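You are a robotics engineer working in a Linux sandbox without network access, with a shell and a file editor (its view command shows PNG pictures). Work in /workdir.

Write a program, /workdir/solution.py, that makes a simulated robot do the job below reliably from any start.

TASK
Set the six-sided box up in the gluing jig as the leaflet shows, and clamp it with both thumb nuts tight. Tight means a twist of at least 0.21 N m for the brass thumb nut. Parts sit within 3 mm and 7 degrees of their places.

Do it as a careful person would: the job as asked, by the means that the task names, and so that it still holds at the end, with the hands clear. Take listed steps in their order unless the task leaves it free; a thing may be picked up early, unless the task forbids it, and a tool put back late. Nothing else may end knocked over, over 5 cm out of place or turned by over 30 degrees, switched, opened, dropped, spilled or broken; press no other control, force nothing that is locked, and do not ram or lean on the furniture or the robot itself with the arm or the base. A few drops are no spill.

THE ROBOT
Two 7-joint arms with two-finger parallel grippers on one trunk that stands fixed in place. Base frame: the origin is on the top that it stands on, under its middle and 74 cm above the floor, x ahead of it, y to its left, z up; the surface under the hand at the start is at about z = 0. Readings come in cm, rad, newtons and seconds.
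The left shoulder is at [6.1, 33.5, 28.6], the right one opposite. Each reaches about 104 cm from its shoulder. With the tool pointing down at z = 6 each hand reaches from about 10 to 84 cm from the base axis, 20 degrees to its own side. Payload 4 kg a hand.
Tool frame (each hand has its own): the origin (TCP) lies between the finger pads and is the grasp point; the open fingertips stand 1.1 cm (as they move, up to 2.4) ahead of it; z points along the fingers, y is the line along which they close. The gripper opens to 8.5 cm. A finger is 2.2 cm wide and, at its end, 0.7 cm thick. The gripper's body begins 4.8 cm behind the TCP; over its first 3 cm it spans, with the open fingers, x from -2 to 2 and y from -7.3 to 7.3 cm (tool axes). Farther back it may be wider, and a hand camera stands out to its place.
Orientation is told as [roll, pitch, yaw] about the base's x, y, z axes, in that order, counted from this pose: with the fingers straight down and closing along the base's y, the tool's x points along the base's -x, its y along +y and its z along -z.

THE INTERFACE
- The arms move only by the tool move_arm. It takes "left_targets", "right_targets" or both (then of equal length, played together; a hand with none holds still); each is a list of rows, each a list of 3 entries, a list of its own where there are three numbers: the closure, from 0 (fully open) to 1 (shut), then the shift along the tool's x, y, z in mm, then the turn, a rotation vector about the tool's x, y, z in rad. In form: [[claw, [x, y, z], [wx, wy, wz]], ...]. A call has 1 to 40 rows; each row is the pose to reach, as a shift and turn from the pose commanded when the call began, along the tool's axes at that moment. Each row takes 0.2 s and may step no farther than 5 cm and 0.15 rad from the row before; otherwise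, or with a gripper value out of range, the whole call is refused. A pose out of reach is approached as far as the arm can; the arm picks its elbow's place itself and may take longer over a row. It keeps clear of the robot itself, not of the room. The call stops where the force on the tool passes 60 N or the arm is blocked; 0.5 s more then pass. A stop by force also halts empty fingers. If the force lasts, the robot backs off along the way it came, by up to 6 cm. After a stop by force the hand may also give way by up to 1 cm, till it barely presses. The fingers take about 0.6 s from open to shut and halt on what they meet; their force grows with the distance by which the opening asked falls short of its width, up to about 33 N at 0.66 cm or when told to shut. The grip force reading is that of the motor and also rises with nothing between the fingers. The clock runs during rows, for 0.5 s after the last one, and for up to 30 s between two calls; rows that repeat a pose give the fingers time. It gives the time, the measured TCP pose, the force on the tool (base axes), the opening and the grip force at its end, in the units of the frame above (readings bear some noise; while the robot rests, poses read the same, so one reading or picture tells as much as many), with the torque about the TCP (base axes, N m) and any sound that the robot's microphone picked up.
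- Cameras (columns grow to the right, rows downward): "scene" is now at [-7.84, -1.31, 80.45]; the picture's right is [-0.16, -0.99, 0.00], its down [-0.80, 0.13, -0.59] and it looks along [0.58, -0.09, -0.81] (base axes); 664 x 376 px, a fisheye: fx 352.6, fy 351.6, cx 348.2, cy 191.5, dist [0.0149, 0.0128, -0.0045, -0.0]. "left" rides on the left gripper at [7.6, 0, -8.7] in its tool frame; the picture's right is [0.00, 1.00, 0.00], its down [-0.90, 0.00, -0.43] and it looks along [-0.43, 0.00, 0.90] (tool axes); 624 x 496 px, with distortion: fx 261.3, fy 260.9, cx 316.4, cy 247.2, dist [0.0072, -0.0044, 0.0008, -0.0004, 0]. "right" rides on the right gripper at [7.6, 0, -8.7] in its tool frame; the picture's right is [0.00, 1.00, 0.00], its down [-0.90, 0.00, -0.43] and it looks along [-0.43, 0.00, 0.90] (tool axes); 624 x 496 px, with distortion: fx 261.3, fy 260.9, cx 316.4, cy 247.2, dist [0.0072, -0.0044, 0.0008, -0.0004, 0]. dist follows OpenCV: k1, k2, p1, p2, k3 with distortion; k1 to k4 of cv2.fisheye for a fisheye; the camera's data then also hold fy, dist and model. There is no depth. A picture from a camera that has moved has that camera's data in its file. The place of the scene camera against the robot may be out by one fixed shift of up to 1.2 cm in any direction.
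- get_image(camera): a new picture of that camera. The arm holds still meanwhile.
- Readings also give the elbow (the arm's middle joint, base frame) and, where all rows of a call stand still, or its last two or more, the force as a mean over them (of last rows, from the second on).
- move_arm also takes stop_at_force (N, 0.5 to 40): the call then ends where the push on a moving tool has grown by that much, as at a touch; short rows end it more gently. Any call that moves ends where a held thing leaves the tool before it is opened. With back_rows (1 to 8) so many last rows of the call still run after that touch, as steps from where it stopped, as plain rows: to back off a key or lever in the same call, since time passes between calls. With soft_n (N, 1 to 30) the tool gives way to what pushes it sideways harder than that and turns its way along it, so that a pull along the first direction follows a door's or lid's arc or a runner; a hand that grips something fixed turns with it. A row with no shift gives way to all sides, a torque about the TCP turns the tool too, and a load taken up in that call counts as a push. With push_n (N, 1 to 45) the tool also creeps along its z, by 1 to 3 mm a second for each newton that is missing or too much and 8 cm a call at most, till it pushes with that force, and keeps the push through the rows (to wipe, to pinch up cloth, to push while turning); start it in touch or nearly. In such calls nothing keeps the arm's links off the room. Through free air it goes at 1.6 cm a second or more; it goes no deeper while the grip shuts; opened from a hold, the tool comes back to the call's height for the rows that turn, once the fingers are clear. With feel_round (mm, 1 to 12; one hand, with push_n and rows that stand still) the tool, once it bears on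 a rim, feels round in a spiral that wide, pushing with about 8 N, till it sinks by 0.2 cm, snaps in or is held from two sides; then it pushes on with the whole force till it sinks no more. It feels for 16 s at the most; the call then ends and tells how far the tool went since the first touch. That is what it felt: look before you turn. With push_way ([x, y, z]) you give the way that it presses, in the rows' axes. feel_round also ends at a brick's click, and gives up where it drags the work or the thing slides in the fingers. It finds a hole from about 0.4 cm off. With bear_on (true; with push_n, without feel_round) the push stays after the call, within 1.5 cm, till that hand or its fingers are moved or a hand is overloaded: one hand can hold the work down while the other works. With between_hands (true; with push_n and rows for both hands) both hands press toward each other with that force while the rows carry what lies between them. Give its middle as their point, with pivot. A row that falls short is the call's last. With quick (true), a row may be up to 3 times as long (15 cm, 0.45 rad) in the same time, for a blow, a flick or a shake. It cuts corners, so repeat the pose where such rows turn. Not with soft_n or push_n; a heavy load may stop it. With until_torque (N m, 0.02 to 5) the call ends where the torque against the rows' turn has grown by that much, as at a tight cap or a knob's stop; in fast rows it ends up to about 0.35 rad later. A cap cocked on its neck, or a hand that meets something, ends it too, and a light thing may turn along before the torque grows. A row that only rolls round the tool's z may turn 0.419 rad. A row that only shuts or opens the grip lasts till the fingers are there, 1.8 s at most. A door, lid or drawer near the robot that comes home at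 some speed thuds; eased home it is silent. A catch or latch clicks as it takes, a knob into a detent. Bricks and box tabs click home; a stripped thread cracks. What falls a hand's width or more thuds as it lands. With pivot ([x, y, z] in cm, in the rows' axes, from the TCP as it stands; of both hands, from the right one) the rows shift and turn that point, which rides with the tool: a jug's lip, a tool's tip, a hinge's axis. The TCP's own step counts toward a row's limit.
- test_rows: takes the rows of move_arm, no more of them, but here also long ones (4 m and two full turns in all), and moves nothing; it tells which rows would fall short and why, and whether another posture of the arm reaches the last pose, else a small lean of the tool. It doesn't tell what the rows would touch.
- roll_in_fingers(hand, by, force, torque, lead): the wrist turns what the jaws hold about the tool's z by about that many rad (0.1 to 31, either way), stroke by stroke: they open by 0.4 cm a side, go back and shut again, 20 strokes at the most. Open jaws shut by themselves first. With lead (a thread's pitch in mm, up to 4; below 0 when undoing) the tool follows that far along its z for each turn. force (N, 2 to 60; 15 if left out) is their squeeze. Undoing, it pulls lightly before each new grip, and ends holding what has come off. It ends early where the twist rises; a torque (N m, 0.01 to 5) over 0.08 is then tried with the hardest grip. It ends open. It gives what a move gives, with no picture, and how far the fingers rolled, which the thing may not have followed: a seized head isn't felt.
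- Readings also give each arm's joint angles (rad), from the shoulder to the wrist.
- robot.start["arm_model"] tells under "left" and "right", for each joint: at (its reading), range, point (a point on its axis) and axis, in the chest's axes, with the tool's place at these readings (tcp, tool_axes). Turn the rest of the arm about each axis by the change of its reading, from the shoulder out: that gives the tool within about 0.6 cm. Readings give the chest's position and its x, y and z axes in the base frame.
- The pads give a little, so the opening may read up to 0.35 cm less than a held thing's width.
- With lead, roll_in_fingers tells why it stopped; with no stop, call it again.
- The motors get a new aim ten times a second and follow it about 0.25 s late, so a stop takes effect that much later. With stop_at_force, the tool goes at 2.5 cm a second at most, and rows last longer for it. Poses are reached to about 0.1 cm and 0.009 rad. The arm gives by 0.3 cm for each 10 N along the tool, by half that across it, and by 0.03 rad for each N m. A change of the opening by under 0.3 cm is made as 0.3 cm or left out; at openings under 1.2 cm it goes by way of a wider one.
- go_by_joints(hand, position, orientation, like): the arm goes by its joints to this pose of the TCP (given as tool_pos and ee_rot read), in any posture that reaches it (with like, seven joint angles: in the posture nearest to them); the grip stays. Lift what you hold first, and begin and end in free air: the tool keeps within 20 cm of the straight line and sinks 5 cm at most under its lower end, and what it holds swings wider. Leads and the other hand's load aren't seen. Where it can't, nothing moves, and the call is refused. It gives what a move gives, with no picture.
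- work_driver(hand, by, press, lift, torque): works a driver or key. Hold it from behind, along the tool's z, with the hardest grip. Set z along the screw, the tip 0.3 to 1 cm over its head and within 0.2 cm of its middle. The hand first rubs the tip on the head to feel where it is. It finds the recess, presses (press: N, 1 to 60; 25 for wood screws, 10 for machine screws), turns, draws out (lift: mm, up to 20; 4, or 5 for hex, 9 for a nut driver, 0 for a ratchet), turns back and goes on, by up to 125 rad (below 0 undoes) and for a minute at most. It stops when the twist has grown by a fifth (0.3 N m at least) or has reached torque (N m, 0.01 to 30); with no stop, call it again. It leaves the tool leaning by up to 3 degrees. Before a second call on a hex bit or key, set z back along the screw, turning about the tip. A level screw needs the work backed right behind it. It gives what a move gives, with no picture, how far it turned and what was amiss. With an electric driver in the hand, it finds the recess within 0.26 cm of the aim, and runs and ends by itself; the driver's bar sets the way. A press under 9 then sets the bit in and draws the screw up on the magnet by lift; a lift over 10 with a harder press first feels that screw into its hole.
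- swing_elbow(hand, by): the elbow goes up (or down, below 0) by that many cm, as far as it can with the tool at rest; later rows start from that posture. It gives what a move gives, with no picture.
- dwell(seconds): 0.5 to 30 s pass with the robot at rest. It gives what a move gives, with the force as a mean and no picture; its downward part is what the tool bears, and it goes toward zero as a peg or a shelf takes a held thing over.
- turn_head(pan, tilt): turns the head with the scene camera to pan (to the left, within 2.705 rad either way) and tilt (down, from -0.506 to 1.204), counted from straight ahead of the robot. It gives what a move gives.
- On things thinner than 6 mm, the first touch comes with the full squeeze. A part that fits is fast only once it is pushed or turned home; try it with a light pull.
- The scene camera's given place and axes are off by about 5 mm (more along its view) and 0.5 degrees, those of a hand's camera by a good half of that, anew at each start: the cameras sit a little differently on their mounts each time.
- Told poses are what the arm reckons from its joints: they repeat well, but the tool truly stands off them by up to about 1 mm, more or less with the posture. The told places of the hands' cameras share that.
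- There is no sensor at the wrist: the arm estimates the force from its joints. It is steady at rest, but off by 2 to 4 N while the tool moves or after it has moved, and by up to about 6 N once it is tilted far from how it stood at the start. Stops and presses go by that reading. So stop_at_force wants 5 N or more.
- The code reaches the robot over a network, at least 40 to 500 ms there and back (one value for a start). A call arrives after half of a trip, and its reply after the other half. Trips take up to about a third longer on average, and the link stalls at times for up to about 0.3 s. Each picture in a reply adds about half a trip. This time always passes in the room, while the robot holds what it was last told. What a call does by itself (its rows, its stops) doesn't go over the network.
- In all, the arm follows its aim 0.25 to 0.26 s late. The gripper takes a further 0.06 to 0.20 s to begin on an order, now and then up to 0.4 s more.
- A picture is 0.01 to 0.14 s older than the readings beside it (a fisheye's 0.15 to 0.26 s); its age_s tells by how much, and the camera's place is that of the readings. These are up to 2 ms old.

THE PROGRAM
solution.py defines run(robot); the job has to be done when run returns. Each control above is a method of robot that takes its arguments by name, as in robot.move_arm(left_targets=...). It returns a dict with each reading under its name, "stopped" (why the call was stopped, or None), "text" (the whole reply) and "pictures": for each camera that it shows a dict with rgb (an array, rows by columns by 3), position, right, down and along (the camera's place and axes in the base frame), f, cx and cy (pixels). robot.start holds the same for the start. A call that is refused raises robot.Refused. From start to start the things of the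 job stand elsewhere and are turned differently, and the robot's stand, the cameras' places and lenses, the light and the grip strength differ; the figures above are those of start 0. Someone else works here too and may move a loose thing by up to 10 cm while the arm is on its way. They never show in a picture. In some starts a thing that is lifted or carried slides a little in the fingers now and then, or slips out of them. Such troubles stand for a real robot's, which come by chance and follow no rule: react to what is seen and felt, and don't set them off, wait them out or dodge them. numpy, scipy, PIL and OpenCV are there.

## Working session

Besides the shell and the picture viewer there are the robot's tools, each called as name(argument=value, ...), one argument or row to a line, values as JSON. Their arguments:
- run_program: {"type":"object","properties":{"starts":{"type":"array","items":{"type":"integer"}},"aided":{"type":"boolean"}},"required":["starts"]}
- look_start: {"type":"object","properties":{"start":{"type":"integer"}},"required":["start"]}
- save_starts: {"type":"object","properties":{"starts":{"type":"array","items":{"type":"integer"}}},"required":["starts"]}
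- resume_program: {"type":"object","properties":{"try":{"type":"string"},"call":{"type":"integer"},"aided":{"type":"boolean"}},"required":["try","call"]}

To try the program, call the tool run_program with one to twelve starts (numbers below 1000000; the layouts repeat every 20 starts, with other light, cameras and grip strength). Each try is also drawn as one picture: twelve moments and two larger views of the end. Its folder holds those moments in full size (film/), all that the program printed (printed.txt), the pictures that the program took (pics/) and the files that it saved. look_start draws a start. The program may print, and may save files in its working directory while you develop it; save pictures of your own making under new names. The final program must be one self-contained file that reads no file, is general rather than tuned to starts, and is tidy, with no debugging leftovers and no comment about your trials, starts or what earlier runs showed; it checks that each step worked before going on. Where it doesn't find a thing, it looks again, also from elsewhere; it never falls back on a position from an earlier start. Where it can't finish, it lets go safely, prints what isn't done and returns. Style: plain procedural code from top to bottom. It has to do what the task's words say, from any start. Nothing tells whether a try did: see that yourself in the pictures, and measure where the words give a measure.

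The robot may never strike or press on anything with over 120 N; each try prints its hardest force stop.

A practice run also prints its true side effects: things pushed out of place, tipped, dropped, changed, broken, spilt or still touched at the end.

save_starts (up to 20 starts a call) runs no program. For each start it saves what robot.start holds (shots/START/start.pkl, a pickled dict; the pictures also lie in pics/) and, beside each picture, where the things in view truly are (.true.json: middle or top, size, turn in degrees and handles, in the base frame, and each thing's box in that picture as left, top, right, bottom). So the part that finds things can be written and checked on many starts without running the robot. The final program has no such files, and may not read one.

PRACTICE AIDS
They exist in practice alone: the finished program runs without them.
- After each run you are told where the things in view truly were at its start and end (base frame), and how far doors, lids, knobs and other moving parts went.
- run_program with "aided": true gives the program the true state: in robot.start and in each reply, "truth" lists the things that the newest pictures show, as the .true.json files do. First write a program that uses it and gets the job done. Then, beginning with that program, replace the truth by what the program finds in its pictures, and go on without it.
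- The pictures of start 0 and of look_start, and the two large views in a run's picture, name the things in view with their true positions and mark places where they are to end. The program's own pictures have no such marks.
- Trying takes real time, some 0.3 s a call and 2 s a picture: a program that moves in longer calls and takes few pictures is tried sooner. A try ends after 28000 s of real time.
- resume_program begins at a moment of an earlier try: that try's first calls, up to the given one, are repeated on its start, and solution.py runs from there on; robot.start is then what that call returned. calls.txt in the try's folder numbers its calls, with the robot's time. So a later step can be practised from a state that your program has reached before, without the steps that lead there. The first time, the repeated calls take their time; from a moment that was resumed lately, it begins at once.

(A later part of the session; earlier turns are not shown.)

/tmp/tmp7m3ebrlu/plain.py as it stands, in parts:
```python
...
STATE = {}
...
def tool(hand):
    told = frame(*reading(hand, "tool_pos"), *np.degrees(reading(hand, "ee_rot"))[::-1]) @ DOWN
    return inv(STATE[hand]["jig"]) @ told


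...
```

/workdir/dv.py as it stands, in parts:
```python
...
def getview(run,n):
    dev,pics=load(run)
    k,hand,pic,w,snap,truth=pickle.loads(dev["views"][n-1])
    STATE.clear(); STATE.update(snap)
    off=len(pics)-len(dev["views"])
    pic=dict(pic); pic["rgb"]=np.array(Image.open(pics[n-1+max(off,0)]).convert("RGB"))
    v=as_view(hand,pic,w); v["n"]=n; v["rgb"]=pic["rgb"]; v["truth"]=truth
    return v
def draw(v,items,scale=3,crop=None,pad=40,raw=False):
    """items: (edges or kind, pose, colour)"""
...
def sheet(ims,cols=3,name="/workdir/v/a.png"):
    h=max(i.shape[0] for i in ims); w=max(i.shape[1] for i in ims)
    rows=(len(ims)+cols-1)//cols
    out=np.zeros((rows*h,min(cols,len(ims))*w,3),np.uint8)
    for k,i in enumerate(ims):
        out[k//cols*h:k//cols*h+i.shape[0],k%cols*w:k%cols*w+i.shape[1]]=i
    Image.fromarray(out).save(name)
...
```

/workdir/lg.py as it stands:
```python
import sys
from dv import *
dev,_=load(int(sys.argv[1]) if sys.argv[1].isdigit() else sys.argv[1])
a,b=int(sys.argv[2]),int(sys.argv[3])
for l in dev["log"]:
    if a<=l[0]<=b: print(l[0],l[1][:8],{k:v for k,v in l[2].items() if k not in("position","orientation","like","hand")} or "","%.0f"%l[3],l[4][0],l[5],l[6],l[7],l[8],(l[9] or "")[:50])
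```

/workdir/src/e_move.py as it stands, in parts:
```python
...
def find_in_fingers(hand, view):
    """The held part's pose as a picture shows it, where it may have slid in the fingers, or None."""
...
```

run_program(
  starts=[2,4,5,7,9,16,23,26,30,32,34,39],
  aided=true,
)

```text
start 2: the program ran to its end; ended at 689 s after 322 calls; force stops 0; side effects: none; picture: runs/015_start2/film.png
truly, at the start (base frame, cm): small wall board middle [31.0, 18.5, 2.9], turned -90.0 degrees; small wall board middle [34.6, 18.5, 2.9], turned -90.0 degrees; small wall board middle [38.2, 18.5, 2.9], turned -90.0 degrees; small wall board middle [41.8, 18.5, 2.9], turned -90.0 degrees; small wall board middle [45.4, 18.5, 2.9], turned -90.0 degrees; small wall board middle [49.0, 18.5, 2.9], turned -90.0 degrees; red corner block middle [27.0, -38.8, 2.8], turned -85.0 degrees; red corner block middle [33.7, -41.8, 2.8], turned -124.0 degrees; red corner block middle [23.6, -11.8, 2.8], turned -93.0 degrees; red corner block middle [29.7, -32.5, 2.8], turned 176.0 degrees; red corner block middle [38.6, -48.3, 2.8], turned -73.0 degrees; red corner block middle [20.1, -22.2, 2.8], turned -145.0 degrees; six-sided bottom board middle [33.0, 32.5, 5.9], turned 180.0 degrees; pressing pad middle [46.4, 31.8, 1.5], turned -116.0 degrees; green clamp bar middle [55.0, -32.4, 0.7], turned -25.0 degrees; brass thumb nut middle [38.3, -34.4, 0.9], turned 101.0 degrees
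truly, at the end (base frame, cm): small wall board middle [32.5, -3.5, 3.5], turned -60.0 degrees; small wall board middle [32.5, 1.6, 3.5], turned -120.0 degrees; small wall board middle [41.4, 1.6, 3.5], turned -60.0 degrees; small wall board middle [37.0, -6.2, 3.5], turned 0.0 degrees; small wall board middle [37.0, 4.1, 3.5], turned 180.0 degrees; small wall board middle [41.5, -3.6, 3.5], turned -120.0 degrees; red corner block middle [44.4, -32.9, 2.8], turned 40.0 degrees; red corner block middle [33.5, -7.0, 4.0], turned -120.0 degrees; red corner block middle [30.1, -1.0, 4.0], turned 180.0 degrees; red corner block middle [40.5, 5.0, 4.0], turned 60.0 degrees; red corner block middle [43.9, -1.0, 4.0], turned 0.0 degrees; red corner block middle [33.5, 5.0, 4.0], turned 120.0 degrees; six-sided bottom board middle [33.0, 32.5, 5.9], turned 180.0 degrees; pressing pad middle [46.4, 31.8, 1.5], turned -116.0 degrees; green clamp bar middle [46.1, -30.0, 0.7], turned -22.0 degrees; brass thumb nut middle [38.3, -34.4, 0.9], turned 101.0 degrees
Not done: block

start 4: the program ran to its end; ended at 898 s after 437 calls; force stops 0; side effects: hex bar is still touched; picture: runs/015_start4/film.png
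truly, at the start (base frame, cm): small wall board middle [26.0, 28.5, 2.9], turned -90.0 degrees; small wall board middle [29.6, 28.5, 2.9], turned -90.0 degrees; small wall board middle [33.2, 28.5, 2.9], turned -90.0 degrees; small wall board middle [36.8, 28.5, 2.9], turned -90.0 degrees; small wall board middle [40.4, 28.5, 2.9], turned -90.0 degrees; small wall board middle [44.0, 28.5, 2.9], turned -90.0 degrees; red corner block middle [19.6, -27.8, 2.8], turned -176.0 degrees; red corner block middle [29.6, -19.5, 2.8], turned 156.0 degrees; red corner block middle [19.2, -9.0, 2.8], turned 103.0 degrees; red corner block middle [27.7, -8.2, 2.8], turned 129.0 degrees; red corner block middle [34.4, -13.3, 2.8], turned -9.0 degrees; red corner block middle [45.5, -26.6, 2.8], turned -85.0 degrees; six-sided bottom board middle [28.0, 42.5, 5.9], turned 180.0 degrees; pressing pad middle [49.3, 42.8, 1.5], turned 5.0 degrees; green clamp bar middle [51.4, -19.7, 0.7], turned -2.0 degrees; brass thumb nut middle [50.1, -36.8, 0.9], turned -147.0 degrees
truly, at the end (base frame, cm): small wall board middle [36.5, 11.5, 3.4], turned -60.0 degrees; small wall board middle [32.0, 14.2, 3.4], turned -1.0 degrees; small wall board middle [27.5, 6.4, 3.4], turned 120.0 degrees; red corner block middle [35.5, 3.0, 4.0], turned -60.0 degrees; red corner block middle [28.5, 15.0, 4.0], turned 120.0 degrees; red corner block middle [38.9, 9.0, 4.0], turned 0.0 degrees; red corner block middle [25.1, 9.0, 4.0], turned 180.0 degrees; red corner block middle [28.5, 3.0, 4.0], turned -120.0 degrees; red corner block middle [35.5, 15.0, 4.0], turned 60.0 degrees; six-sided bottom board middle [32.0, 9.0, 5.8], turned 30.0 degrees; pressing pad middle [32.0, 8.9, 7.4],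 turned -30.0 degrees; green clamp bar middle [51.4, -19.6, 7.7], turned -3.0 degrees; brass thumb nut middle [50.1, -36.8, 0.9], turned -147.0 degrees; brass thumb nut middle [22.6, -21.1, 0.9], turned -108.0 degrees; leaflet middle [57.0, 6.9, 13.3], turned -92.0 degrees; small iron weight middle [36.5, 56.1, 2.2], turned -90.0 degrees
Not done: bar

start 5: the program ran to its end; ended at 628 s after 280 calls; force stops 0; side effects: hex wall is still touched; picture: runs/015_start5/film.png
truly, at the start (base frame, cm): small wall board middle [31.0, 28.5, 2.9], turned -90.0 degrees; small wall board middle [34.6, 28.5, 2.9], turned -90.0 degrees; small wall board middle [38.2, 28.5, 2.9], turned -90.0 degrees; small wall board middle [41.8, 28.5, 2.9], turned -90.0 degrees; small wall board middle [45.4, 28.5, 2.9], turned -90.0 degrees; small wall board middle [49.0, 28.5, 2.9], turned -90.0 degrees; red corner block middle [40.8, -5.4, 2.8], turned 72.0 degrees; red corner block middle [31.6, -8.7, 2.8], turned -128.0 degrees; red corner block middle [24.1, 10.4, 2.8], turned -1.0 degrees; red corner block middle [44.2, -11.9, 2.8], turned -173.0 degrees; red corner block middle [38.4, -14.3, 2.8], turned -132.0 degrees; red corner block middle [46.4, -21.0, 2.8], turned 90.0 degrees; six-sided bottom board middle [33.0, 42.5, 5.9], turned 180.0 degrees; pressing pad middle [50.5, 42.4, 1.5], turned -110.0 degrees; green clamp bar middle [63.5, -20.8, 0.7], turned 141.0 degrees; brass thumb nut middle [11.9, -19.5, 0.9], turned -53.0 degrees
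truly, at the end (base frame, cm): small wall board middle [31.0, 28.5, 2.9], turned -90.0 degrees; small wall board middle [37.0, 14.1, 3.5], turned 0.0 degrees; small wall board middle [32.6, 11.5, 3.5], turned -120.0 degrees; small wall board middle [41.5, 11.5, 3.5], turned -60.0 degrees; small wall board middle [45.4, 28.5, 2.9], turned -90.0 degrees; small wall board middle [32.7, 6.0, 6.8], turned 120.0 degrees; red corner block middle [40.8, -5.4, 2.8], turned 72.0 degrees; red corner block middle [31.6, -8.7, 2.8], turned -128.0 degrees; red corner block middle [24.1, 10.4, 2.8], turned -1.0 degrees; red corner block middle [44.2, -11.9, 2.8], turned -173.0 degrees; red corner block middle [38.4, -14.3, 2.8], turned -132.0 degrees; red corner block middle [46.4, -21.0, 2.8], turned 90.0 degrees; six-sided bottom board middle [33.0, 42.5, 5.9], turned 180.0 degrees; pressing pad middle [50.5, 42.4, 1.5], turned -110.0 degrees; green clamp bar middle [63.5, -20.8, 0.7], turned 141.0 degrees; brass thumb nut middle [11.9, -19.5, 0.9], turned -53.0 degrees
Not done: wall

start 7: the program ran to its end; ended at 600 s after 277 calls; force stops 0; side effects: hex clamp is still touched; picture: runs/015_start7/film.png
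truly, at the start (base frame, cm): small wall board middle [21.0, 8.5, 2.9], turned -90.0 degrees; small wall board middle [24.6, 8.5, 2.9], turned -90.0 degrees; small wall board middle [28.2, 8.5, 2.9], turned -90.0 degrees; small wall board middle [31.8, 8.5, 2.9], turned -90.0 degrees; small wall board middle [35.4, 8.5, 2.9], turned -90.0 degrees; small wall board middle [39.0, 8.5, 2.9], turned -90.0 degrees; red corner block middle [22.8, -27.2, 2.8], turned 143.0 degrees; red corner block middle [32.4, -25.6, 2.8], turned -3.0 degrees; red corner block middle [25.8, -49.2, 2.8], turned 87.0 degrees; red corner block middle [7.5, -11.7, 2.8], turned -105.0 degrees; six-sided bottom board middle [23.0, 22.5, 5.9], turned 180.0 degrees; pressing pad middle [42.5, 22.8, 1.5], turned -100.0 degrees; green clamp bar middle [34.9, -36.5, 0.7], turned -3.0 degrees; leaflet middle [52.9, -11.0, 13.3], turned -90.0 degrees
truly, at the end (base frame, cm): small wall board middle [22.6, -13.6, 3.5], turned -60.0 degrees; small wall board middle [27.0, -16.2, 3.5], turned -1.0 degrees; small wall board middle [31.4, -8.4, 3.5], turned -60.0 degrees; small wall board middle [22.6, -8.4, 3.5], turned -120.0 degrees; small wall board middle [27.0, -5.8, 3.5], turned 180.0 degrees; small wall board middle [31.5, -13.6, 3.5], turned -120.0 degrees; red corner block middle [30.6, -4.9, 9.5], turned -120.0 degrees; red corner block middle [22.8, -27.2, 2.8], turned 143.0 degrees; red corner block middle [33.9, -11.0, 4.0], turned 0.0 degrees; red corner block middle [25.8, -49.2, 2.8], turned 87.0 degrees; red corner block middle [7.5, -11.7, 2.8], turned -105.0 degrees; six-sided bottom board middle [23.0, 22.5, 5.9], turned 180.0 degrees; pressing pad middle [42.5, 22.8, 1.5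], turned -100.0 degrees; green clamp bar middle [34.9, -36.5, 0.7], turned -3.0 degrees; leaflet middle [52.9, -11.0, 13.3], turned -90.0 degrees; grey floor board middle [41.5, 40.0, 6.1], turned 0.0 degrees
Not done: block

start 9: the program ran to its end; ended at 1048 s after 517 calls; force stops 0; side effects: hex clamp is still touched; picture: runs/015_start9/film.png
truly, at the start (base frame, cm): small wall board middle [26.0, 28.5, 2.9], turned -90.0 degrees; small wall board middle [29.6, 28.5, 2.9], turned -90.0 degrees; small wall board middle [33.2, 28.5, 2.9], turned -90.0 degrees; small wall board middle [36.8, 28.5, 2.9], turned -90.0 degrees; small wall board middle [40.4, 28.5, 2.9], turned -90.0 degrees; small wall board middle [44.0, 28.5, 2.9], turned -90.0 degrees; red corner block middle [41.5, -20.9, 2.8], turned -128.0 degrees; red corner block middle [19.4, 4.5, 2.8], turned 130.0 degrees; red corner block middle [29.8, -11.8, 2.8], turned 143.0 degrees; red corner block middle [23.7, -7.1, 2.8], turned 81.0 degrees; red corner block middle [37.1, -13.5, 2.8], turned 73.0 degrees; red corner block middle [37.7, -7.1, 2.8], turned -125.0 degrees; six-sided bottom board middle [28.0, 42.5, 5.9], turned 180.0 degrees; pressing pad middle [37.3, 39.9, 1.5], turned 98.0 degrees; green clamp bar middle [43.2, -29.3, 0.7], turned -171.0 degrees; brass thumb nut middle [26.3, -35.6, 0.9], turned 19.0 degrees
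truly, at the end (base frame, cm): small wall board middle [32.0, 14.2, 3.5], turned 0.0 degrees; small wall board middle [32.0, 3.8, 3.5], turned 1.0 degrees; small wall board middle [36.5, 11.5, 3.5], turned -59.0 degrees; small wall board middle [27.6, 11.6, 3.5], turned -120.0 degrees; small wall board middle [36.4, 6.6, 3.6], turned -120.0 degrees; small wall board middle [27.5, 6.4, 3.5], turned 119.0 degrees; red corner block middle [25.1, 9.0, 4.0], turned -180.0 degrees; red corner block middle [35.5, 15.0, 4.0], turned 60.0 degrees; red corner block middle [35.6, 2.3, 9.4], turned 120.0 degrees; red corner block middle [38.9, 9.0, 4.0], turned 0.0 degrees; red corner block middle [28.5, 3.0, 4.0], turned -120.0 degrees; red corner block middle [28.6, 15.0, 4.0], turned 120.0 degrees; six-sided bottom board middle [28.0, 42.5, 5.9], turned 180.0 degrees; pressing pad middle [37.3, 39.9, 1.5], turned 98.0 degrees; green clamp bar middle [43.2, -29.3, 0.7], turned -171.0 degrees; brass thumb nut middle [26.3, -35.6, 0.9], turned 19.0 degrees
Not done: block

start 16: the program ran to its end; ended at 701 s after 326 calls; force stops 0; side effects: hex wall is still touched; picture: runs/015_start16/film.png
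truly, at the start (base frame, cm): small wall board middle [21.0, 18.5, 2.9], turned -90.0 degrees; small wall board middle [24.6, 18.5, 2.9], turned -90.0 degrees; small wall board middle [28.2, 18.5, 2.9], turned -90.0 degrees; small wall board middle [31.8, 18.5, 2.9], turned -90.0 degrees; small wall board middle [35.4, 18.5, 2.9], turned -90.0 degrees; small wall board middle [39.0, 18.5, 2.9], turned -90.0 degrees; red corner block middle [11.4, -2.5, 2.8], turned 41.0 degrees; red corner block middle [30.6, -51.3, 2.8], turned 122.0 degrees; red corner block middle [43.0, -30.7, 2.8], turned -140.0 degrees; red corner block middle [29.2, -27.6, 2.8], turned -95.0 degrees; red corner block middle [34.2, -32.0, 2.8], turned 76.0 degrees; red corner block middle [25.5, -42.9, 2.8], turned 101.0 degrees; six-sided bottom board middle [23.0, 32.5, 5.9], turned 180.0 degrees; pressing pad middle [39.1, 33.8, 1.5], turned 95.0 degrees; green clamp bar middle [18.5, -17.5, 0.7], turned -11.0 degrees; brass thumb nut middle [14.4, -30.3, 0.9], turned 131.0 degrees
truly, at the end (base frame, cm): small wall board middle [26.9, -6.0, 3.7], turned 0.0 degrees; small wall board middle [30.9, -4.3, 7.0], turned 60.0 degrees; small wall board middle [22.5, -3.7, 3.5], turned -60.0 degrees; small wall board middle [27.0, 4.2, 3.5], turned -180.0 degrees; small wall board middle [31.5, 1.6, 3.5], turned -60.0 degrees; small wall board middle [22.6, 1.6, 3.5], turned -121.0 degrees; red corner block middle [11.4, -2.5, 2.8], turned 41.0 degrees; red corner block middle [30.6, -51.3, 2.8], turned 122.0 degrees; red corner block middle [43.0, -30.7, 2.8], turned -140.0 degrees; red corner block middle [29.2, -27.6, 2.8], turned -95.0 degrees; red corner block middle [34.2, -32.0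, 2.8], turned 76.0 degrees; red corner block middle [25.5, -42.9, 2.8], turned 101.0 degrees; six-sided bottom board middle [23.0, 32.5, 5.9], turned 180.0 degrees; pressing pad middle [39.1, 33.8, 1.5], turned 95.0 degrees; green clamp bar middle [18.5, -17.5, 0.7], turned -11.0 degrees; brass thumb nut middle [14.4, -30.3, 0.9], turned 131.0 degrees
Not done: wall

start 23: the program ran to its end; ended at 899 s after 405 calls; force stops 0; side effects: none; picture: runs/015_start23/film.png
truly, at the start (base frame, cm): small wall board middle [31.0, 18.5, 2.9], turned -90.0 degrees; small wall board middle [34.6, 18.5, 2.9], turned -90.0 degrees; small wall board middle [38.2, 18.5, 2.9], turned -90.0 degrees; small wall board middle [41.8, 18.5, 2.9], turned -90.0 degrees; small wall board middle [45.4, 18.5, 2.9], turned -90.0 degrees; small wall board middle [49.0, 18.5, 2.9], turned -90.0 degrees; red corner block middle [41.7, -29.9, 2.8], turned 99.0 degrees; red corner block middle [21.8, -1.0, 2.8], turned -54.0 degrees; red corner block middle [23.9, -9.6, 2.8], turned -156.0 degrees; red corner block middle [12.1, -23.3, 2.8], turned -134.0 degrees; red corner block middle [48.6, -26.6, 2.8], turned 56.0 degrees; red corner block middle [50.9, -48.5, 2.8], turned 146.0 degrees; six-sided bottom board middle [33.0, 32.5, 5.9], turned 180.0 degrees; pressing pad middle [48.9, 31.8, 1.5], turned -31.0 degrees; green clamp bar middle [37.0, -40.8, 0.7], turned 178.0 degrees; brass thumb nut middle [34.4, -28.0, 0.9], turned -154.0 degrees
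truly, at the end (base frame, cm): small wall board middle [37.0, -6.2, 3.4], turned 0.0 degrees; small wall board middle [32.5, -3.6, 3.4], turned -60.0 degrees; small wall board middle [41.5, -3.5, 3.4], turned -120.0 degrees; small wall board middle [32.5, 1.5, 3.4], turned -120.0 degrees; red corner block middle [40.5, 5.0, 4.0], turned 60.0 degrees; red corner block middle [33.5, 5.0, 4.0], turned 120.0 degrees; red corner block middle [33.6, -7.0, 4.0], turned -120.0 degrees; red corner block middle [40.5, -7.0, 4.0], turned -60.0 degrees; red corner block middle [43.9, -1.0, 4.0], turned 0.0 degrees; red corner block middle [30.1, -1.0, 4.0], turned 180.0 degrees; six-sided bottom board middle [37.0, -1.0, 5.8], turned 30.0 degrees; pressing pad middle [37.0, -1.0, 7.4], turned -90.0 degrees; green clamp bar middle [37.0, -0.9, 9.6], turned -90.0 degrees; brass thumb nut middle [37.0, -10.8, 11.5], turned -14.0 degrees; leaflet middle [62.5, -1.0, 13.3], turned -90.0 degrees; brass spacer middle [31.5, 49.6, 1.9], turned -90.0 degrees
Not done: nut

start 26: the program ran to its end; ended at 889 s after 398 calls; force stops 0; side effects: none; picture: runs/015_start26/film.png
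truly, at the start (base frame, cm): small wall board middle [31.0, 23.5, 2.9], turned -90.0 degrees; small wall board middle [34.6, 23.5, 2.9], turned -90.0 degrees; small wall board middle [38.2, 23.5, 2.9], turned -90.0 degrees; small wall board middle [41.8, 23.5, 2.9], turned -90.0 degrees; small wall board middle [45.4, 23.5, 2.9], turned -90.0 degrees; small wall board middle [49.0, 23.5, 2.9], turned -90.0 degrees; red corner block middle [30.3, -38.8, 2.8], turned -129.0 degrees; red corner block middle [37.2, -10.8, 2.8], turned 148.0 degrees; red corner block middle [41.3, -28.6, 2.8], turned 5.0 degrees; red corner block middle [14.7, -29.9, 2.8], turned -25.0 degrees; red corner block middle [52.3, -23.3, 2.8], turned 152.0 degrees; red corner block middle [64.0, -24.8, 2.8], turned 69.0 degrees; six-sided bottom board middle [33.0, 37.5, 5.9], turned 180.0 degrees; pressing pad middle [53.7, 37.9, 1.5], turned 176.0 degrees; green clamp bar middle [46.9, -22.0, 0.7], turned -92.0 degrees; brass thumb nut middle [39.4, -43.9, 0.9], turned 43.0 degrees
truly, at the end (base frame, cm): small wall board middle [32.5, 1.5, 3.5], turned -60.0 degrees; small wall board middle [37.0, -1.2, 3.5], turned 0.0 degrees; small wall board middle [32.5, 6.6, 3.5], turned -120.0 degrees; small wall board middle [37.0, 9.1, 3.5], turned 180.0 degrees; small wall board middle [41.5, 1.4, 4.4], turned -120.0 degrees; red corner block middle [33.6, 10.0, 4.0], turned 120.0 degrees; red corner block middle [40.5, 10.0, 4.0], turned 61.0 degrees; red corner block middle [43.9, 4.0, 4.0], turned -2.0 degrees; red corner block middle [40.5, -2.0, 4.0], turned -60.0 degrees; red corner block middle [33.5, -2.0, 4.0], turned -119.0 degrees; red corner block middle [30.1, 4.0, 4.0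], turned 179.0 degrees; six-sided bottom board middle [36.9, 3.9, 6.5], turned 30.0 degrees; pressing pad middle [53.7, 37.9, 1.5], turned 176.0 degrees; green clamp bar middle [46.9, -22.0, 0.7], turned -92.0 degrees; brass thumb nut middle [39.4, -43.9, 0.9], turned 43.0 degrees; brass thumb nut middle [34.0, -21.0, 0.9], turned 179.0 degrees
Not done: board

start 30: the program ran to its end; ended at 629 s after 259 calls; force stops 0; side effects: none; picture: runs/015_start30/film.png
truly, at the start (base frame, cm): small wall board middle [31.0, 18.5, 2.9], turned -90.0 degrees; small wall board middle [34.6, 18.5, 2.9], turned -90.0 degrees; small wall board middle [38.2, 18.5, 2.9], turned -90.0 degrees; small wall board middle [41.8, 18.5, 2.9], turned -90.0 degrees; small wall board middle [45.4, 18.5, 2.9], turned -90.0 degrees; small wall board middle [49.0, 18.5, 2.9], turned -90.0 degrees; red corner block middle [15.7, -36.0, 2.8], turned 45.0 degrees; red corner block middle [52.7, -30.9, 2.8], turned 146.0 degrees; red corner block middle [27.6, -38.0, 2.8], turned -64.0 degrees; red corner block middle [23.5, -21.9, 2.8], turned -63.0 degrees; red corner block middle [29.2, -15.1, 2.8], turned 88.0 degrees; red corner block middle [29.4, -28.8, 2.8], turned -115.0 degrees; six-sided bottom board middle [33.0, 32.5, 5.9], turned 180.0 degrees; pressing pad middle [57.5, 32.2, 1.5], turned -106.0 degrees; green clamp bar middle [43.3, -25.8, 0.7], turned 112.0 degrees; brass thumb nut middle [17.9, -25.1, 0.9], turned 125.0 degrees
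truly, at the end (base frame, cm): small wall board middle [37.0, 4.2, 3.5], turned -180.0 degrees; small wall board middle [41.5, -3.6, 3.5], turned -120.0 degrees; small wall board middle [32.6, 1.6, 3.5], turned -120.0 degrees; small wall board middle [32.6, -3.6, 3.5], turned -60.0 degrees; small wall board middle [37.0, -6.2, 3.5], turned 0.0 degrees; small wall board middle [41.5, 1.6, 3.5], turned -60.0 degrees; red corner block middle [15.7, -36.0, 2.8], turned 45.0 degrees; red corner block middle [40.4, 5.0, 4.0], turned 60.0 degrees; red corner block middle [22.5, -33.5, 1.3], turned -127.0 degrees; red corner block middle [23.5, -21.9, 2.8], turned -63.0 degrees; red corner block middle [43.9, -1.0, 4.0], turned 0.0 degrees; red corner block middle [33.5, 5.0, 4.0], turned 120.0 degrees; six-sided bottom board middle [33.0, 32.5, 5.9], turned 180.0 degrees; pressing pad middle [57.5, 32.2, 1.5], turned -106.0 degrees; green clamp bar middle [43.3, -25.8, 0.7], turned 112.0 degrees; brass thumb nut middle [17.9, -25.1, 0.9], turned 125.0 degrees
Not done: block

start 32: the program ran to its end; ended at 60 s after 19 calls; force stops 0; side effects: none; picture: runs/015_start32/film.png
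truly, at the start (base frame, cm): small wall board middle [31.0, 18.5, 2.9], turned -90.0 degrees; small wall board middle [34.6, 18.5, 2.9], turned -90.0 degrees; small wall board middle [38.2, 18.5, 2.9], turned -90.0 degrees; small wall board middle [41.8, 18.5, 2.9], turned -90.0 degrees; small wall board middle [45.4, 18.5, 2.9], turned -90.0 degrees; small wall board middle [49.0, 18.5, 2.9], turned -90.0 degrees; red corner block middle [32.9, -22.4, 2.8], turned 38.0 degrees; red corner block middle [21.3, -2.9, 2.8], turned 61.0 degrees; red corner block middle [38.8, -42.2, 2.8], turned 161.0 degrees; red corner block middle [52.6, -41.7, 2.8], turned 173.0 degrees; red corner block middle [28.5, -41.4, 2.8], turned -40.0 degrees; red corner block middle [47.4, -50.4, 2.8], turned 72.0 degrees; six-sided bottom board middle [33.0, 32.5, 5.9], turned 180.0 degrees; pressing pad middle [53.0, 30.9, 1.5], turned -160.0 degrees; green clamp bar middle [53.2, -32.3, 0.7], turned 7.0 degrees; brass thumb nut middle [29.1, -32.6, 0.9], turned 132.0 degrees
truly, at the end (base frame, cm): small wall board middle [31.0, 18.5, 2.9], turned -90.0 degrees; small wall board middle [34.6, 18.5, 2.9], turned -90.0 degrees; small wall board middle [38.2, 18.5, 2.9], turned -90.0 degrees; small wall board middle [41.8, 18.5, 2.9], turned -90.0 degrees; small wall board middle [45.4, 18.5, 2.9], turned -90.0 degrees; small wall board middle [49.0, 18.5, 2.9], turned -90.0 degrees; red corner block middle [32.9, -22.4, 2.8], turned 38.0 degrees; red corner block middle [21.3, -2.9, 2.8], turned 61.0 degrees; red corner block middle [38.8, -42.2, 2.8], turned 161.0 degrees; red corner block middle [52.6, -41.7, 2.8], turned 173.0 degrees; red corner block middle [28.5, -41.4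, 2.8], turned -40.0 degrees; red corner block middle [47.4, -50.4, 2.8], turned 72.0 degrees; six-sided bottom board middle [33.0, 32.5, 5.9], turned 180.0 degrees; pressing pad middle [53.0, 30.9, 1.5], turned -160.0 degrees; green clamp bar middle [53.2, -32.3, 0.7], turned 7.0 degrees; brass thumb nut middle [29.1, -32.6, 0.9], turned 132.0 degrees
Not done: the jig was not found.

start 34: the program ran to its end; ended at 552 s after 265 calls; force stops 0; side effects: hex wall is still touched; picture: runs/015_start34/film.png
truly, at the start (base frame, cm): small wall board middle [31.0, 13.5, 2.9], turned -90.0 degrees; small wall board middle [34.6, 13.5, 2.9], turned -90.0 degrees; small wall board middle [38.2, 13.5, 2.9], turned -90.0 degrees; small wall board middle [41.8, 13.5, 2.9], turned -90.0 degrees; small wall board middle [45.4, 13.5, 2.9], turned -90.0 degrees; small wall board middle [49.0, 13.5, 2.9], turned -90.0 degrees; red corner block middle [39.3, -23.5, 2.8], turned 150.0 degrees; red corner block middle [27.3, -38.9, 2.8], turned 158.0 degrees; red corner block middle [21.7, -27.5, 2.8], turned 49.0 degrees; red corner block middle [34.1, -45.2, 2.8], turned -79.0 degrees; red corner block middle [52.6, -31.3, 2.8], turned 48.0 degrees; red corner block middle [13.9, -39.1, 2.8], turned -145.0 degrees; six-sided bottom board middle [33.0, 27.5, 5.9], turned -180.0 degrees; pressing pad middle [51.7, 26.7, 1.5], turned 91.0 degrees; green clamp bar middle [44.5, -40.1, 0.7], turned -84.0 degrees; brass thumb nut middle [20.7, -50.8, 0.9], turned 24.0 degrees
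truly, at the end (base frame, cm): small wall board middle [32.6, -8.6, 7.0], turned -59.0 degrees; small wall board middle [34.6, 13.5, 2.9], turned -90.0 degrees; small wall board middle [38.2, 13.5, 2.9], turned -90.0 degrees; small wall board middle [41.5, -3.4, 3.5], turned -60.0 degrees; small wall board middle [37.0, -0.8, 3.5], turned -180.0 degrees; small wall board middle [32.5, -3.4, 3.5], turned -120.0 degrees; red corner block middle [39.3, -23.5, 2.8], turned 150.0 degrees; red corner block middle [27.3, -38.9, 2.8], turned 158.0 degrees; red corner block middle [21.7, -27.5, 2.8], turned 49.0 degrees; red corner block middle [34.1, -45.2, 2.8], turned -79.0 degrees; red corner block middle [52.6, -31.3, 2.8], turned 48.0 degrees; six-sided bottom board middle [33.0, 27.5, 5.9], turned -180.0 degrees; pressing pad middle [51.7, 26.7, 1.5], turned 91.0 degrees; green clamp bar middle [44.5, -40.1, 0.7], turned -84.0 degrees; brass thumb nut middle [37.4, -32.6, 0.9], turned -140.0 degrees; leaflet middle [62.8, -4.7, 13.3], turned -89.0 degrees
Not done: wall

start 39: the program ran to its end; ended at 930 s after 466 calls; force stops 0; side effects: hex wall is still touched; picture: runs/015_start39/film.png
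truly, at the start (base frame, cm): small wall board middle [31.0, 8.5, 2.9], turned -90.0 degrees; small wall board middle [34.6, 8.5, 2.9], turned -90.0 degrees; small wall board middle [38.2, 8.5, 2.9], turned -90.0 degrees; small wall board middle [41.8, 8.5, 2.9], turned -90.0 degrees; small wall board middle [45.4, 8.5, 2.9], turned -90.0 degrees; small wall board middle [49.0, 8.5, 2.9], turned -90.0 degrees; red corner block middle [50.1, -29.1, 2.8], turned -97.0 degrees; red corner block middle [33.8, -36.9, 2.8], turned -19.0 degrees; red corner block middle [22.9, -24.3, 2.8], turned -128.0 degrees; red corner block middle [40.2, -29.4, 2.8], turned 90.0 degrees; red corner block middle [49.0, -10.1, 2.8], turned 83.0 degrees; red corner block middle [42.1, -45.0, 2.8], turned -6.0 degrees; six-sided bottom board middle [33.0, 22.5, 5.9], turned -180.0 degrees; pressing pad middle [56.5, 20.8, 1.5], turned 125.0 degrees; green clamp bar middle [33.8, -61.6, 0.7], turned -166.0 degrees; brass thumb nut middle [60.7, -39.0, 0.9], turned 125.0 degrees
truly, at the end (base frame, cm): small wall board middle [37.0, -5.8, 3.5], turned -180.0 degrees; small wall board middle [40.8, -14.8, 7.4], turned -120.0 degrees; small wall board middle [41.5, -8.5, 3.5], turned -61.0 degrees; small wall board middle [36.8, -16.0, 3.8], turned 1.0 degrees; small wall board middle [32.5, -8.4, 3.5], turned -120.0 degrees; small wall board middle [32.4, -13.6, 3.5], turned -60.0 degrees; red corner block middle [50.1, -29.1, 2.8], turned -97.0 degrees; red corner block middle [33.8, -36.9, 2.8], turned -19.0 degrees; red corner block middle [22.9, -24.3, 2.8], turned -128.0 degrees; red corner block middle [40.2, -29.4, 2.8], turned 90.0 degrees; red corner block middle [49.0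, -10.1, 2.8], turned 83.0 degrees; red corner block middle [42.1, -45.0, 2.8], turned -6.0 degrees; six-sided bottom board middle [33.0, 22.5, 5.9], turned -180.0 degrees; pressing pad middle [56.5, 20.8, 1.5], turned 125.0 degrees; green clamp bar middle [33.8, -61.6, 0.7], turned -166.0 degrees; brass thumb nut middle [34.3, -51.7, 0.9], turned 175.0 degrees
Not done: wall
```

```bash
cd /workdir && cat > lo.sh <<'E'
#!/bin/sh
# lo.sh run_start from to [exclude]
awk -v a=$2 -v b=$3 '{n=substr($1,2)+0; if(n>=a&&n<=b)print}' runs/$1/log.txt | grep -vE "jig_in|${4:-XXXX}" | sed 's/change in part frame/chg/; s/off in part axes/off/; s/small wall board/wall/; s/red corner block/block/; s/ believed.*//; s/ [0-9]*s\]/]/; s/move_arm/mv/; s/(\(left\|right\) hand): //; s/support/sup/; s/\. The.*//; s/-0\.0\b/0/g; s/\b0\.0\b/0/g' | cut -c1-165
E
chmod +x lo.sh; cat runs/015_start32/log.txt | cut -c1-200; for s in 5 16 34 39 26 9; do echo == $s; grep -E "MARK set_part wall|lower_into|check_seat wall" runs/015_start$s/log.txt | awk '/MARK/{printf "\n%s w%s:",$1,$NF} /lower_into/{printf " %s%s %s %s",$4,$6,$7,$8} /check_seat/{printf " CHK %s %s",$5,$9; for(i=NF-6;i<=NF;i++)printf " %s",$i}' | head -7 | cut -c1-230; echo; done
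```

```text
[5 22s] find_jig pic 1 support 0.89 at (37.34 -1.57 0.23 | -0.4 0.1 0.0)
[19 59s] calibrate left False pic 2 support 0.50 at (-0.25 0.16 0.65 | -0.1 0.2 0.3) jig (37.09 -1.41 0.65 | -0.1 0.2 0.3) mount (0.07 0.34 -0.36 | -0.3 -0.2 -0.3)
[19 59s] cpu 1
== 5

[43 w0: True(-0.13 -0.03 -0.08 CHK True 0.93 (0.02 -0.03 -0.06 | -1.0 0.1 0.2)
[83 w1: True(0.12 -0.03 0.04 CHK True 0.92 (0.09 -0.04 0.01 | -0.5 0.1 -0.3)
[108 w2: True(-0.05 0.02 -0.05 CHK True 0.95 (0.06 0.05 0.14 | 0.7 -1.3 -0.4)
[131 w3: False(0.25 -0.07 1.72 False(0.07 -0.05 1.69 False(0.13 -0.05 1.66 False(-0.05 -0.10 1.69

== 16

[44 w0: True(-0.02 0.01 -0.02 CHK True 0.96 (-0.01 0.06 -0.04 | 0.1 0.1 0.2)
[66 w1: True(0.04 -0.03 -0.02 CHK True 0.86 (0.04 0.03 0.04 | 0.3 0.4 0.3)
[90 w2: True(-0.04 -0.02 0.01 CHK True 0.91 (-0.08 0.02 0.00 | 0.2 1.0 -0.2)
[113 w3: True(-0.05 0.00 0.06 CHK True 0.72 (-0.05 0.05 -0.01 | 0.3 0.2 0.2)
[154 w4: True(0.04 0.01 0.06 CHK True 0.80 (0.05 0.01 -0.02 | -0.1 0.1 0.1)
[177 w5: False(0.11 -0.08 1.69 False(0.04 -0.06 1.70 False(0.10 -0.09 1.71 False(0.02 -0.09 1.66

== 34

[44 w0: True(0.03 -0.08 -0.01 CHK True 0.89 (-0.07 0.00 -0.06 | 0.4 0.5 0.4)
[66 w1: True(0.00 -0.02 0.03 CHK True 0.82 (-0.01 0.07 -0.02 | 0.7 0.5 0.7)
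[90 w2: True(0.07 -0.05 -0.01 CHK True 0.96 (0.07 0.06 -0.05 | 0.7 1.1 0.2)
[116 w3: False(0.13 -0.05 1.69 False(0.09 -0.07 1.74 False(0.03 -0.10 1.69 False(0.18 -0.07 1.69

== 39

[42 w0: True(-0.30 -0.02 0.11 CHK True 0.95 (0.08 0.02 -0.06 | 0.2 -0.0 -0.1)
[76 w1: False(0.10 -0.08 1.71 True(0.12 0.01 -0.02 CHK True 0.76 (0.01 0.01 -0.01 | -0.6 0.4 0.2)
[137 w2: False(0.24 -0.13 1.68 True(0.01 -0.02 0.08 CHK True 0.92 (-0.01 -0.00 -0.09 | 0.3 0.4 0.0)
[194 w3: False(0.09 -0.09 1.73 False(0.00 -0.14 1.66 True(0.21 0.00 0.40 CHK True 0.74 (-0.00 -0.03 0.00 | -0.5 0.5 -0.4)
[294 w4: True(0.01 0.04 0.03 CHK True 0.73 (0.05 0.05 -0.03 | 0.2 0.3 0.1)
[317 w5: False(0.18 -0.08 1.73 False(0.06 -0.08 1.67 False(0.09 -0.06 1.67 False(-0.02 -0.10 1.69

== 26

[44 w0: True(-0.01 -0.05 -0.03 CHK True 0.96 (-0.07 -0.06 -0.03 | -0.3 0.3 -0.6)
[84 w1: True(0.02 -0.01 -0.02 CHK True 0.88 (-0.02 0.03 -0.03 | -0.0 0.1 0.0)
[107 w2: True(0.01 0.03 -0.04 CHK True 0.96 (-0.09 -0.03 0.00 | -0.1 0.7 -0.5)
[130 w3: True(0.10 -0.01 -0.12 CHK True 0.80 (0.11 -0.01 -0.12 | 0.2 -0.6 -0.7)
[154 w4: True(0.11 -0.01 -0.04 CHK True 0.76 (0.03 0.01 -0.06 | 0.5 0.3 -0.6)
[179 w5: False(0.02 -0.46 2.44 True(0.03 -0.04 0.16 CHK True 0.81 (-0.03 0.09 0.09 | 1.0 1.8 1.9) True(-0.02 -0.00 -0.06 True(0.02 0.01 0.02 True(0.03 -0.05 0.03 True(-0.04 0.00 0.09 True(-0.14 0.04 0.16 True(0.02 -0.01 0.04

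== 9

[44 w0: True(0.09 -0.01 -0.01 CHK True 0.86 (-0.02 0.01 0.00 | 0.7 0.9 0.3)
[68 w1: False(0.11 -0.08 1.71 True(-0.02 -0.01 -0.07 CHK True 0.85 (-0.05 -0.03 0.02 | -0.0 0.4 0.1)
[125 w2: True(-0.02 -0.02 -0.00 CHK True 0.93 (0.06 -0.01 0.05 | 0.4 -0.8 -0.4)
[147 w3: True(0.02 -0.03 0.01 CHK True 0.88 (0.03 -0.04 -0.01 | -0.5 0.1 -0.3)
[171 w4: True(0.05 0.07 -0.01 CHK True 0.82 (0.04 0.09 -0.01 | 0.8 0.2 0.1)
[207 w5: True(-0.08 0.01 0.02 CHK True 0.86 (-0.11 -0.06 -0.03 | -0.1 0.5 0.0) True(-0.02 -0.02 0.05 True(0.02 -0.02 0.01 True(-0.10 -0.01 0.09 True(-0.11 0.00 0.14 True(-0.13 0.01 0.14 False(0.36 -0.20 3.69 False(0.58 -0.27 3.65 
```

```bash
cd /workdir && ./lo.sh 015_start34 116 162; python3 lg.py runs/015_start34 128 140 | cut -c1-190; ./lo.sh 015_start16 154 200 "look_again|pick"
```

```text
[116] check_seat wall True pic 29 sup 0.96 at (-4.48 2.67 1.15 | 0.7 1.1 60.2) off (0.07 0.06 -0.05 | 0.7 1.1 0.2)
[116] MARK set_part wall 3
[122] look_again wall pic 30 sup 0.45 at (-5.70 19.56 0.59 | 0 0.1 93.5) -> (-5.84 19.56 0.59 | 0.3 0.2 90.5) moved 0.14 0.8
[128] pick left wall True width 0.29 part (-5.80 19.43 0.60 | 0 0 89.7) grip (0.00 0.00 4.64 | 0 0 0)
[130] TRUE held wall off [ 0.03 -0.04  0.04] tilt 0 yaw -59.0
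[130] measure_grip right True pic 32 sup 0.78 chg (0.76 0.00 0.19 | 0 -9.2 0)
[131] TRUE held wall off [-0.39 -0.04 -0.06] tilt 0 yaw -59.0
[131] measure_grip left True pic 33 sup 0.71 chg (0.01 -0.01 -0.01 | 0 1.1 0)
[135] mv left (-4.39 -2.66 6.86 | -179.8 -8.4 -60.1) [-0.9, 0.9, -0.4] [0.04, -0.2, -0.07] 0.29 row 12 touch; the commanded pose now lies on th 
[138] mv left (-4.45 -2.51 6.87 | 179.9 -8.0 -60.1) [-1.1, -0.1, 0.7] [0.2, -0.2, -0.21] 0.29 row 12 touch; the commanded pose now lies on th 
[141] mv left (-4.34 -2.71 6.89 | 179.9 -7.9 -60.0) [-0.7, 1.6, 1.1] [-0.1, -0.12, -0.08] 0.29 row 11 touch; the commanded pose now lies on th 
[144] mv left (-4.51 -2.42 6.86 | 179.9 -8.0 -60.1) [-0.7, 1.3, 0.9] [0.05, 0.09, 0.04] 0.29 row 12 touch; the commanded pose now lies on th 
[147] mv left (-4.26 -2.82 6.90 | 179.9 -7.9 -60.0) [-0.3, -0.8, -0.7] [0.25, -0.02, -0.13] 0.29 row 12 touch; the commanded pose now lies on th 
[150] mv left (-4.47 -2.56 6.82 | -179.8 -8.2 -60.2) [0.1, 0.3, 0.1] [0.12, -0.23, -0.16] 0.29 row 12 touch; the commanded pose now lies on th 
[153] mv left (-4.32 -2.69 6.87 | -179.8 -8.1 -60.1) [-0.7, 0.9, 0] [0.05, -0.07, -0.04] 0.29 row 13 touch; the commanded pose now lies on th 
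[156] mv left (-4.39 -2.72 6.88 | -179.8 -8.2 -60.2) [0.1, 1.4, 1.0] [0.07, -0.19, -0.06] 0.29 row 13 touch; the commanded pose now lies on th 
[159] mv left (-4.44 -2.53 6.85 | -179.8 -8.1 -60.1) [-1.1, 0.7, 0.7] [-0.01, -0.11, -0.07] 0.29 row 12 touch; the commanded pose now lies on th 
[160] lower_into False off (0.13 -0.05 1.69 | -0.2 0 -0.1) force [-0.1, 0.6, -1.0]
128 move_arm  300 l (-5.86 19.56 12.24 | 179.8 -0.2 -89.6) [-0.4, 0.3, -0.1] 0.29 [0.61, 0.32, -0.06, 2.19, 0.02, 0.63, 0.87] 
129 move_arm  303 l (-4.84 -2.88 12.81 | 179.8 -0.3 -60.0) [-1.0, 2.2, -0.7] 0.29 [1.06, 0.61, 0.08, 1.61, -0.06, 0.91, 0.08] 
132 move_arm {'stop_at_force': 10} 307 l (-4.86 -2.85 8.65 | -179.8 -8.1 -60.1) [0.2, 1.6, -0.7] 0.29 [1.07, 0.61, 0.09, 1.81, -0.1, 0.58, 0.11] 
133 move_arm {'stop_at_force': 10} 308 l (-4.82 -2.89 7.43 | -179.8 -8.1 -60.1) [-1.6, 0.5, -0.7] 0.29 [1.06, 0.64, 0.08, 1.82, -0.1, 0.55, 0.12] 
134 move_arm {'stop_at_force': 10} 310 l (-4.44 -2.64 7.45 | -179.8 -8.1 -60.1) [-2.0, -0.8, -0.9] 0.29 [1.05, 0.64, 0.08, 1.82, -0.1, 0.55, 0.13] 
135 move_arm {'stop_at_force': 7} 313 l (-4.39 -2.66 6.86 | -179.8 -8.4 -60.1) [-0.9, 0.9, -0.4] 0.29 [1.05, 0.65, 0.08, 1.83, -0.1, 0.53, 0.13] stopped in row 12 (left hand): the force on t
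136 move_arm  314 l (-4.38 -2.62 7.42 | 179.9 -8.0 -60.0) [-0.9, 0.7, -0.8] 0.29 [1.04, 0.64, 0.07, 1.81, -0.1, 0.56, 0.13] 
137 move_arm {'stop_at_force': 10} 315 l (-4.47 -2.59 7.41 | 179.9 -8.0 -60.0) [-1.1, 0.4, -1.0] 0.29 [1.05, 0.64, 0.07, 1.82, -0.1, 0.55, 0.13] 
138 move_arm {'stop_at_force': 7} 318 l (-4.45 -2.51 6.87 | 179.9 -8.0 -60.1) [-1.1, -0.1, 0.7] 0.29 [1.04, 0.65, 0.07, 1.82, -0.1, 0.54, 0.13] stopped in row 12 (left hand): the force on th
139 move_arm  320 l (-4.52 -2.61 7.41 | 179.9 -8.0 -60.0) [0.8, 0.4, -0.9] 0.29 [1.04, 0.64, 0.07, 1.82, -0.1, 0.55, 0.13] 
140 move_arm {'stop_at_force': 10} 321 l (-4.34 -2.80 7.39 | 179.9 -8.0 -60.0) [0.5, 0.2, -0.3] 0.29 [1.04, 0.64, 0.07, 1.81, -0.1, 0.56, 0.13] 
[154] check_seat wall True pic 34 sup 0.72 at (-4.48 -2.64 1.19 | 0.3 0.2 120.2) off (-0.05 0.05 -0.01 | 0.3 0.2 0.2)
[154] MARK set_part wall 4
[168] TRUE held wall off [-0.12  0.04  0.01] tilt 0 yaw 0
[168] measure_grip right True pic 37 sup 0.94 chg (0.00 0.00 0.00 | 0 0 0)
[169] TRUE held wall off [-0.12  0.04  0.01] tilt 0 yaw 0
[169] measure_grip left True pic 38 sup 0.67 chg (-0.01 -0.01 -0.00 | 0 0.1 0)
[173] lower_into True off (0.04 0.01 0.06 | 0.2 -0.2 -0.2) force [0.6, 0.4, 0.4]
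[173] insert True
[177] check_seat wall True pic 39 sup 0.80 at (-0.05 -5.16 1.18 | -0.1 0.1 -179.9) off (0.05 0.01 -0.02 | -0.1 0.1 0.1)
[177] MARK set_part wall 5
[191] TRUE held wall off [-0.14  0.07 -0.03] tilt 0 yaw 61.0
[191] measure_grip right True pic 42 sup 0.77 chg (-1.35 0.00 -0.15 | 0 2.8 0)
[192] TRUE held wall off [1.08 0.07 0.18] tilt 0 yaw 61.0
[192] measure_grip left True pic 43 sup 0.63 chg (0.06 0.00 0.01 | 0 -0.1 0)
[196] mv left (4.17 -3.13 7.71 | -179.9 12.9 60.0) [0.7, 0.6, 0.4] [-0.3, -0.03, 0.11] 0.28 row 13 touch; the commanded pose now lies on th 
[199] mv left (4.08 -3.27 7.71 | -179.9 12.9 60.0) [0.8, 0.5, 0.5] [-0.27, 0.08, 0.02] 0.28 row 12 touch; the commanded pose now lies on th 
```

```bash
cd /workdir && cat > x.py <<'E'
from dv import *
import re
ims=[]
def watcher_pics(d):
    return [int(n) for n in re.findall(r"measure_grip right \w+ pic (\d+)",open(d+"/log.txt").read())]
for d,n in (("runs/015_start34",32),("runs/015_start16",42),("runs/015_start5",watcher_pics("runs/015_start5")[3]),("runs/015_start39",watcher_pics("runs/015_start39")[1]),("runs/015_start9",watcher_pics("runs/015_start9")[1]),("runs/015_start26",watcher_pics("runs/015_start26")[5])):
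    v=getview(d,n); at=tool("left"); exp=at@STATE["left"]["load"]["grip"]
    p=find_in_fingers("left",v)
    ims.append(draw(v,[("wall",exp,G),("wall",p,R)],scale=4,pad=25))
sheet(ims,3)
E
python3 x.py
```

```text
(no output)
```

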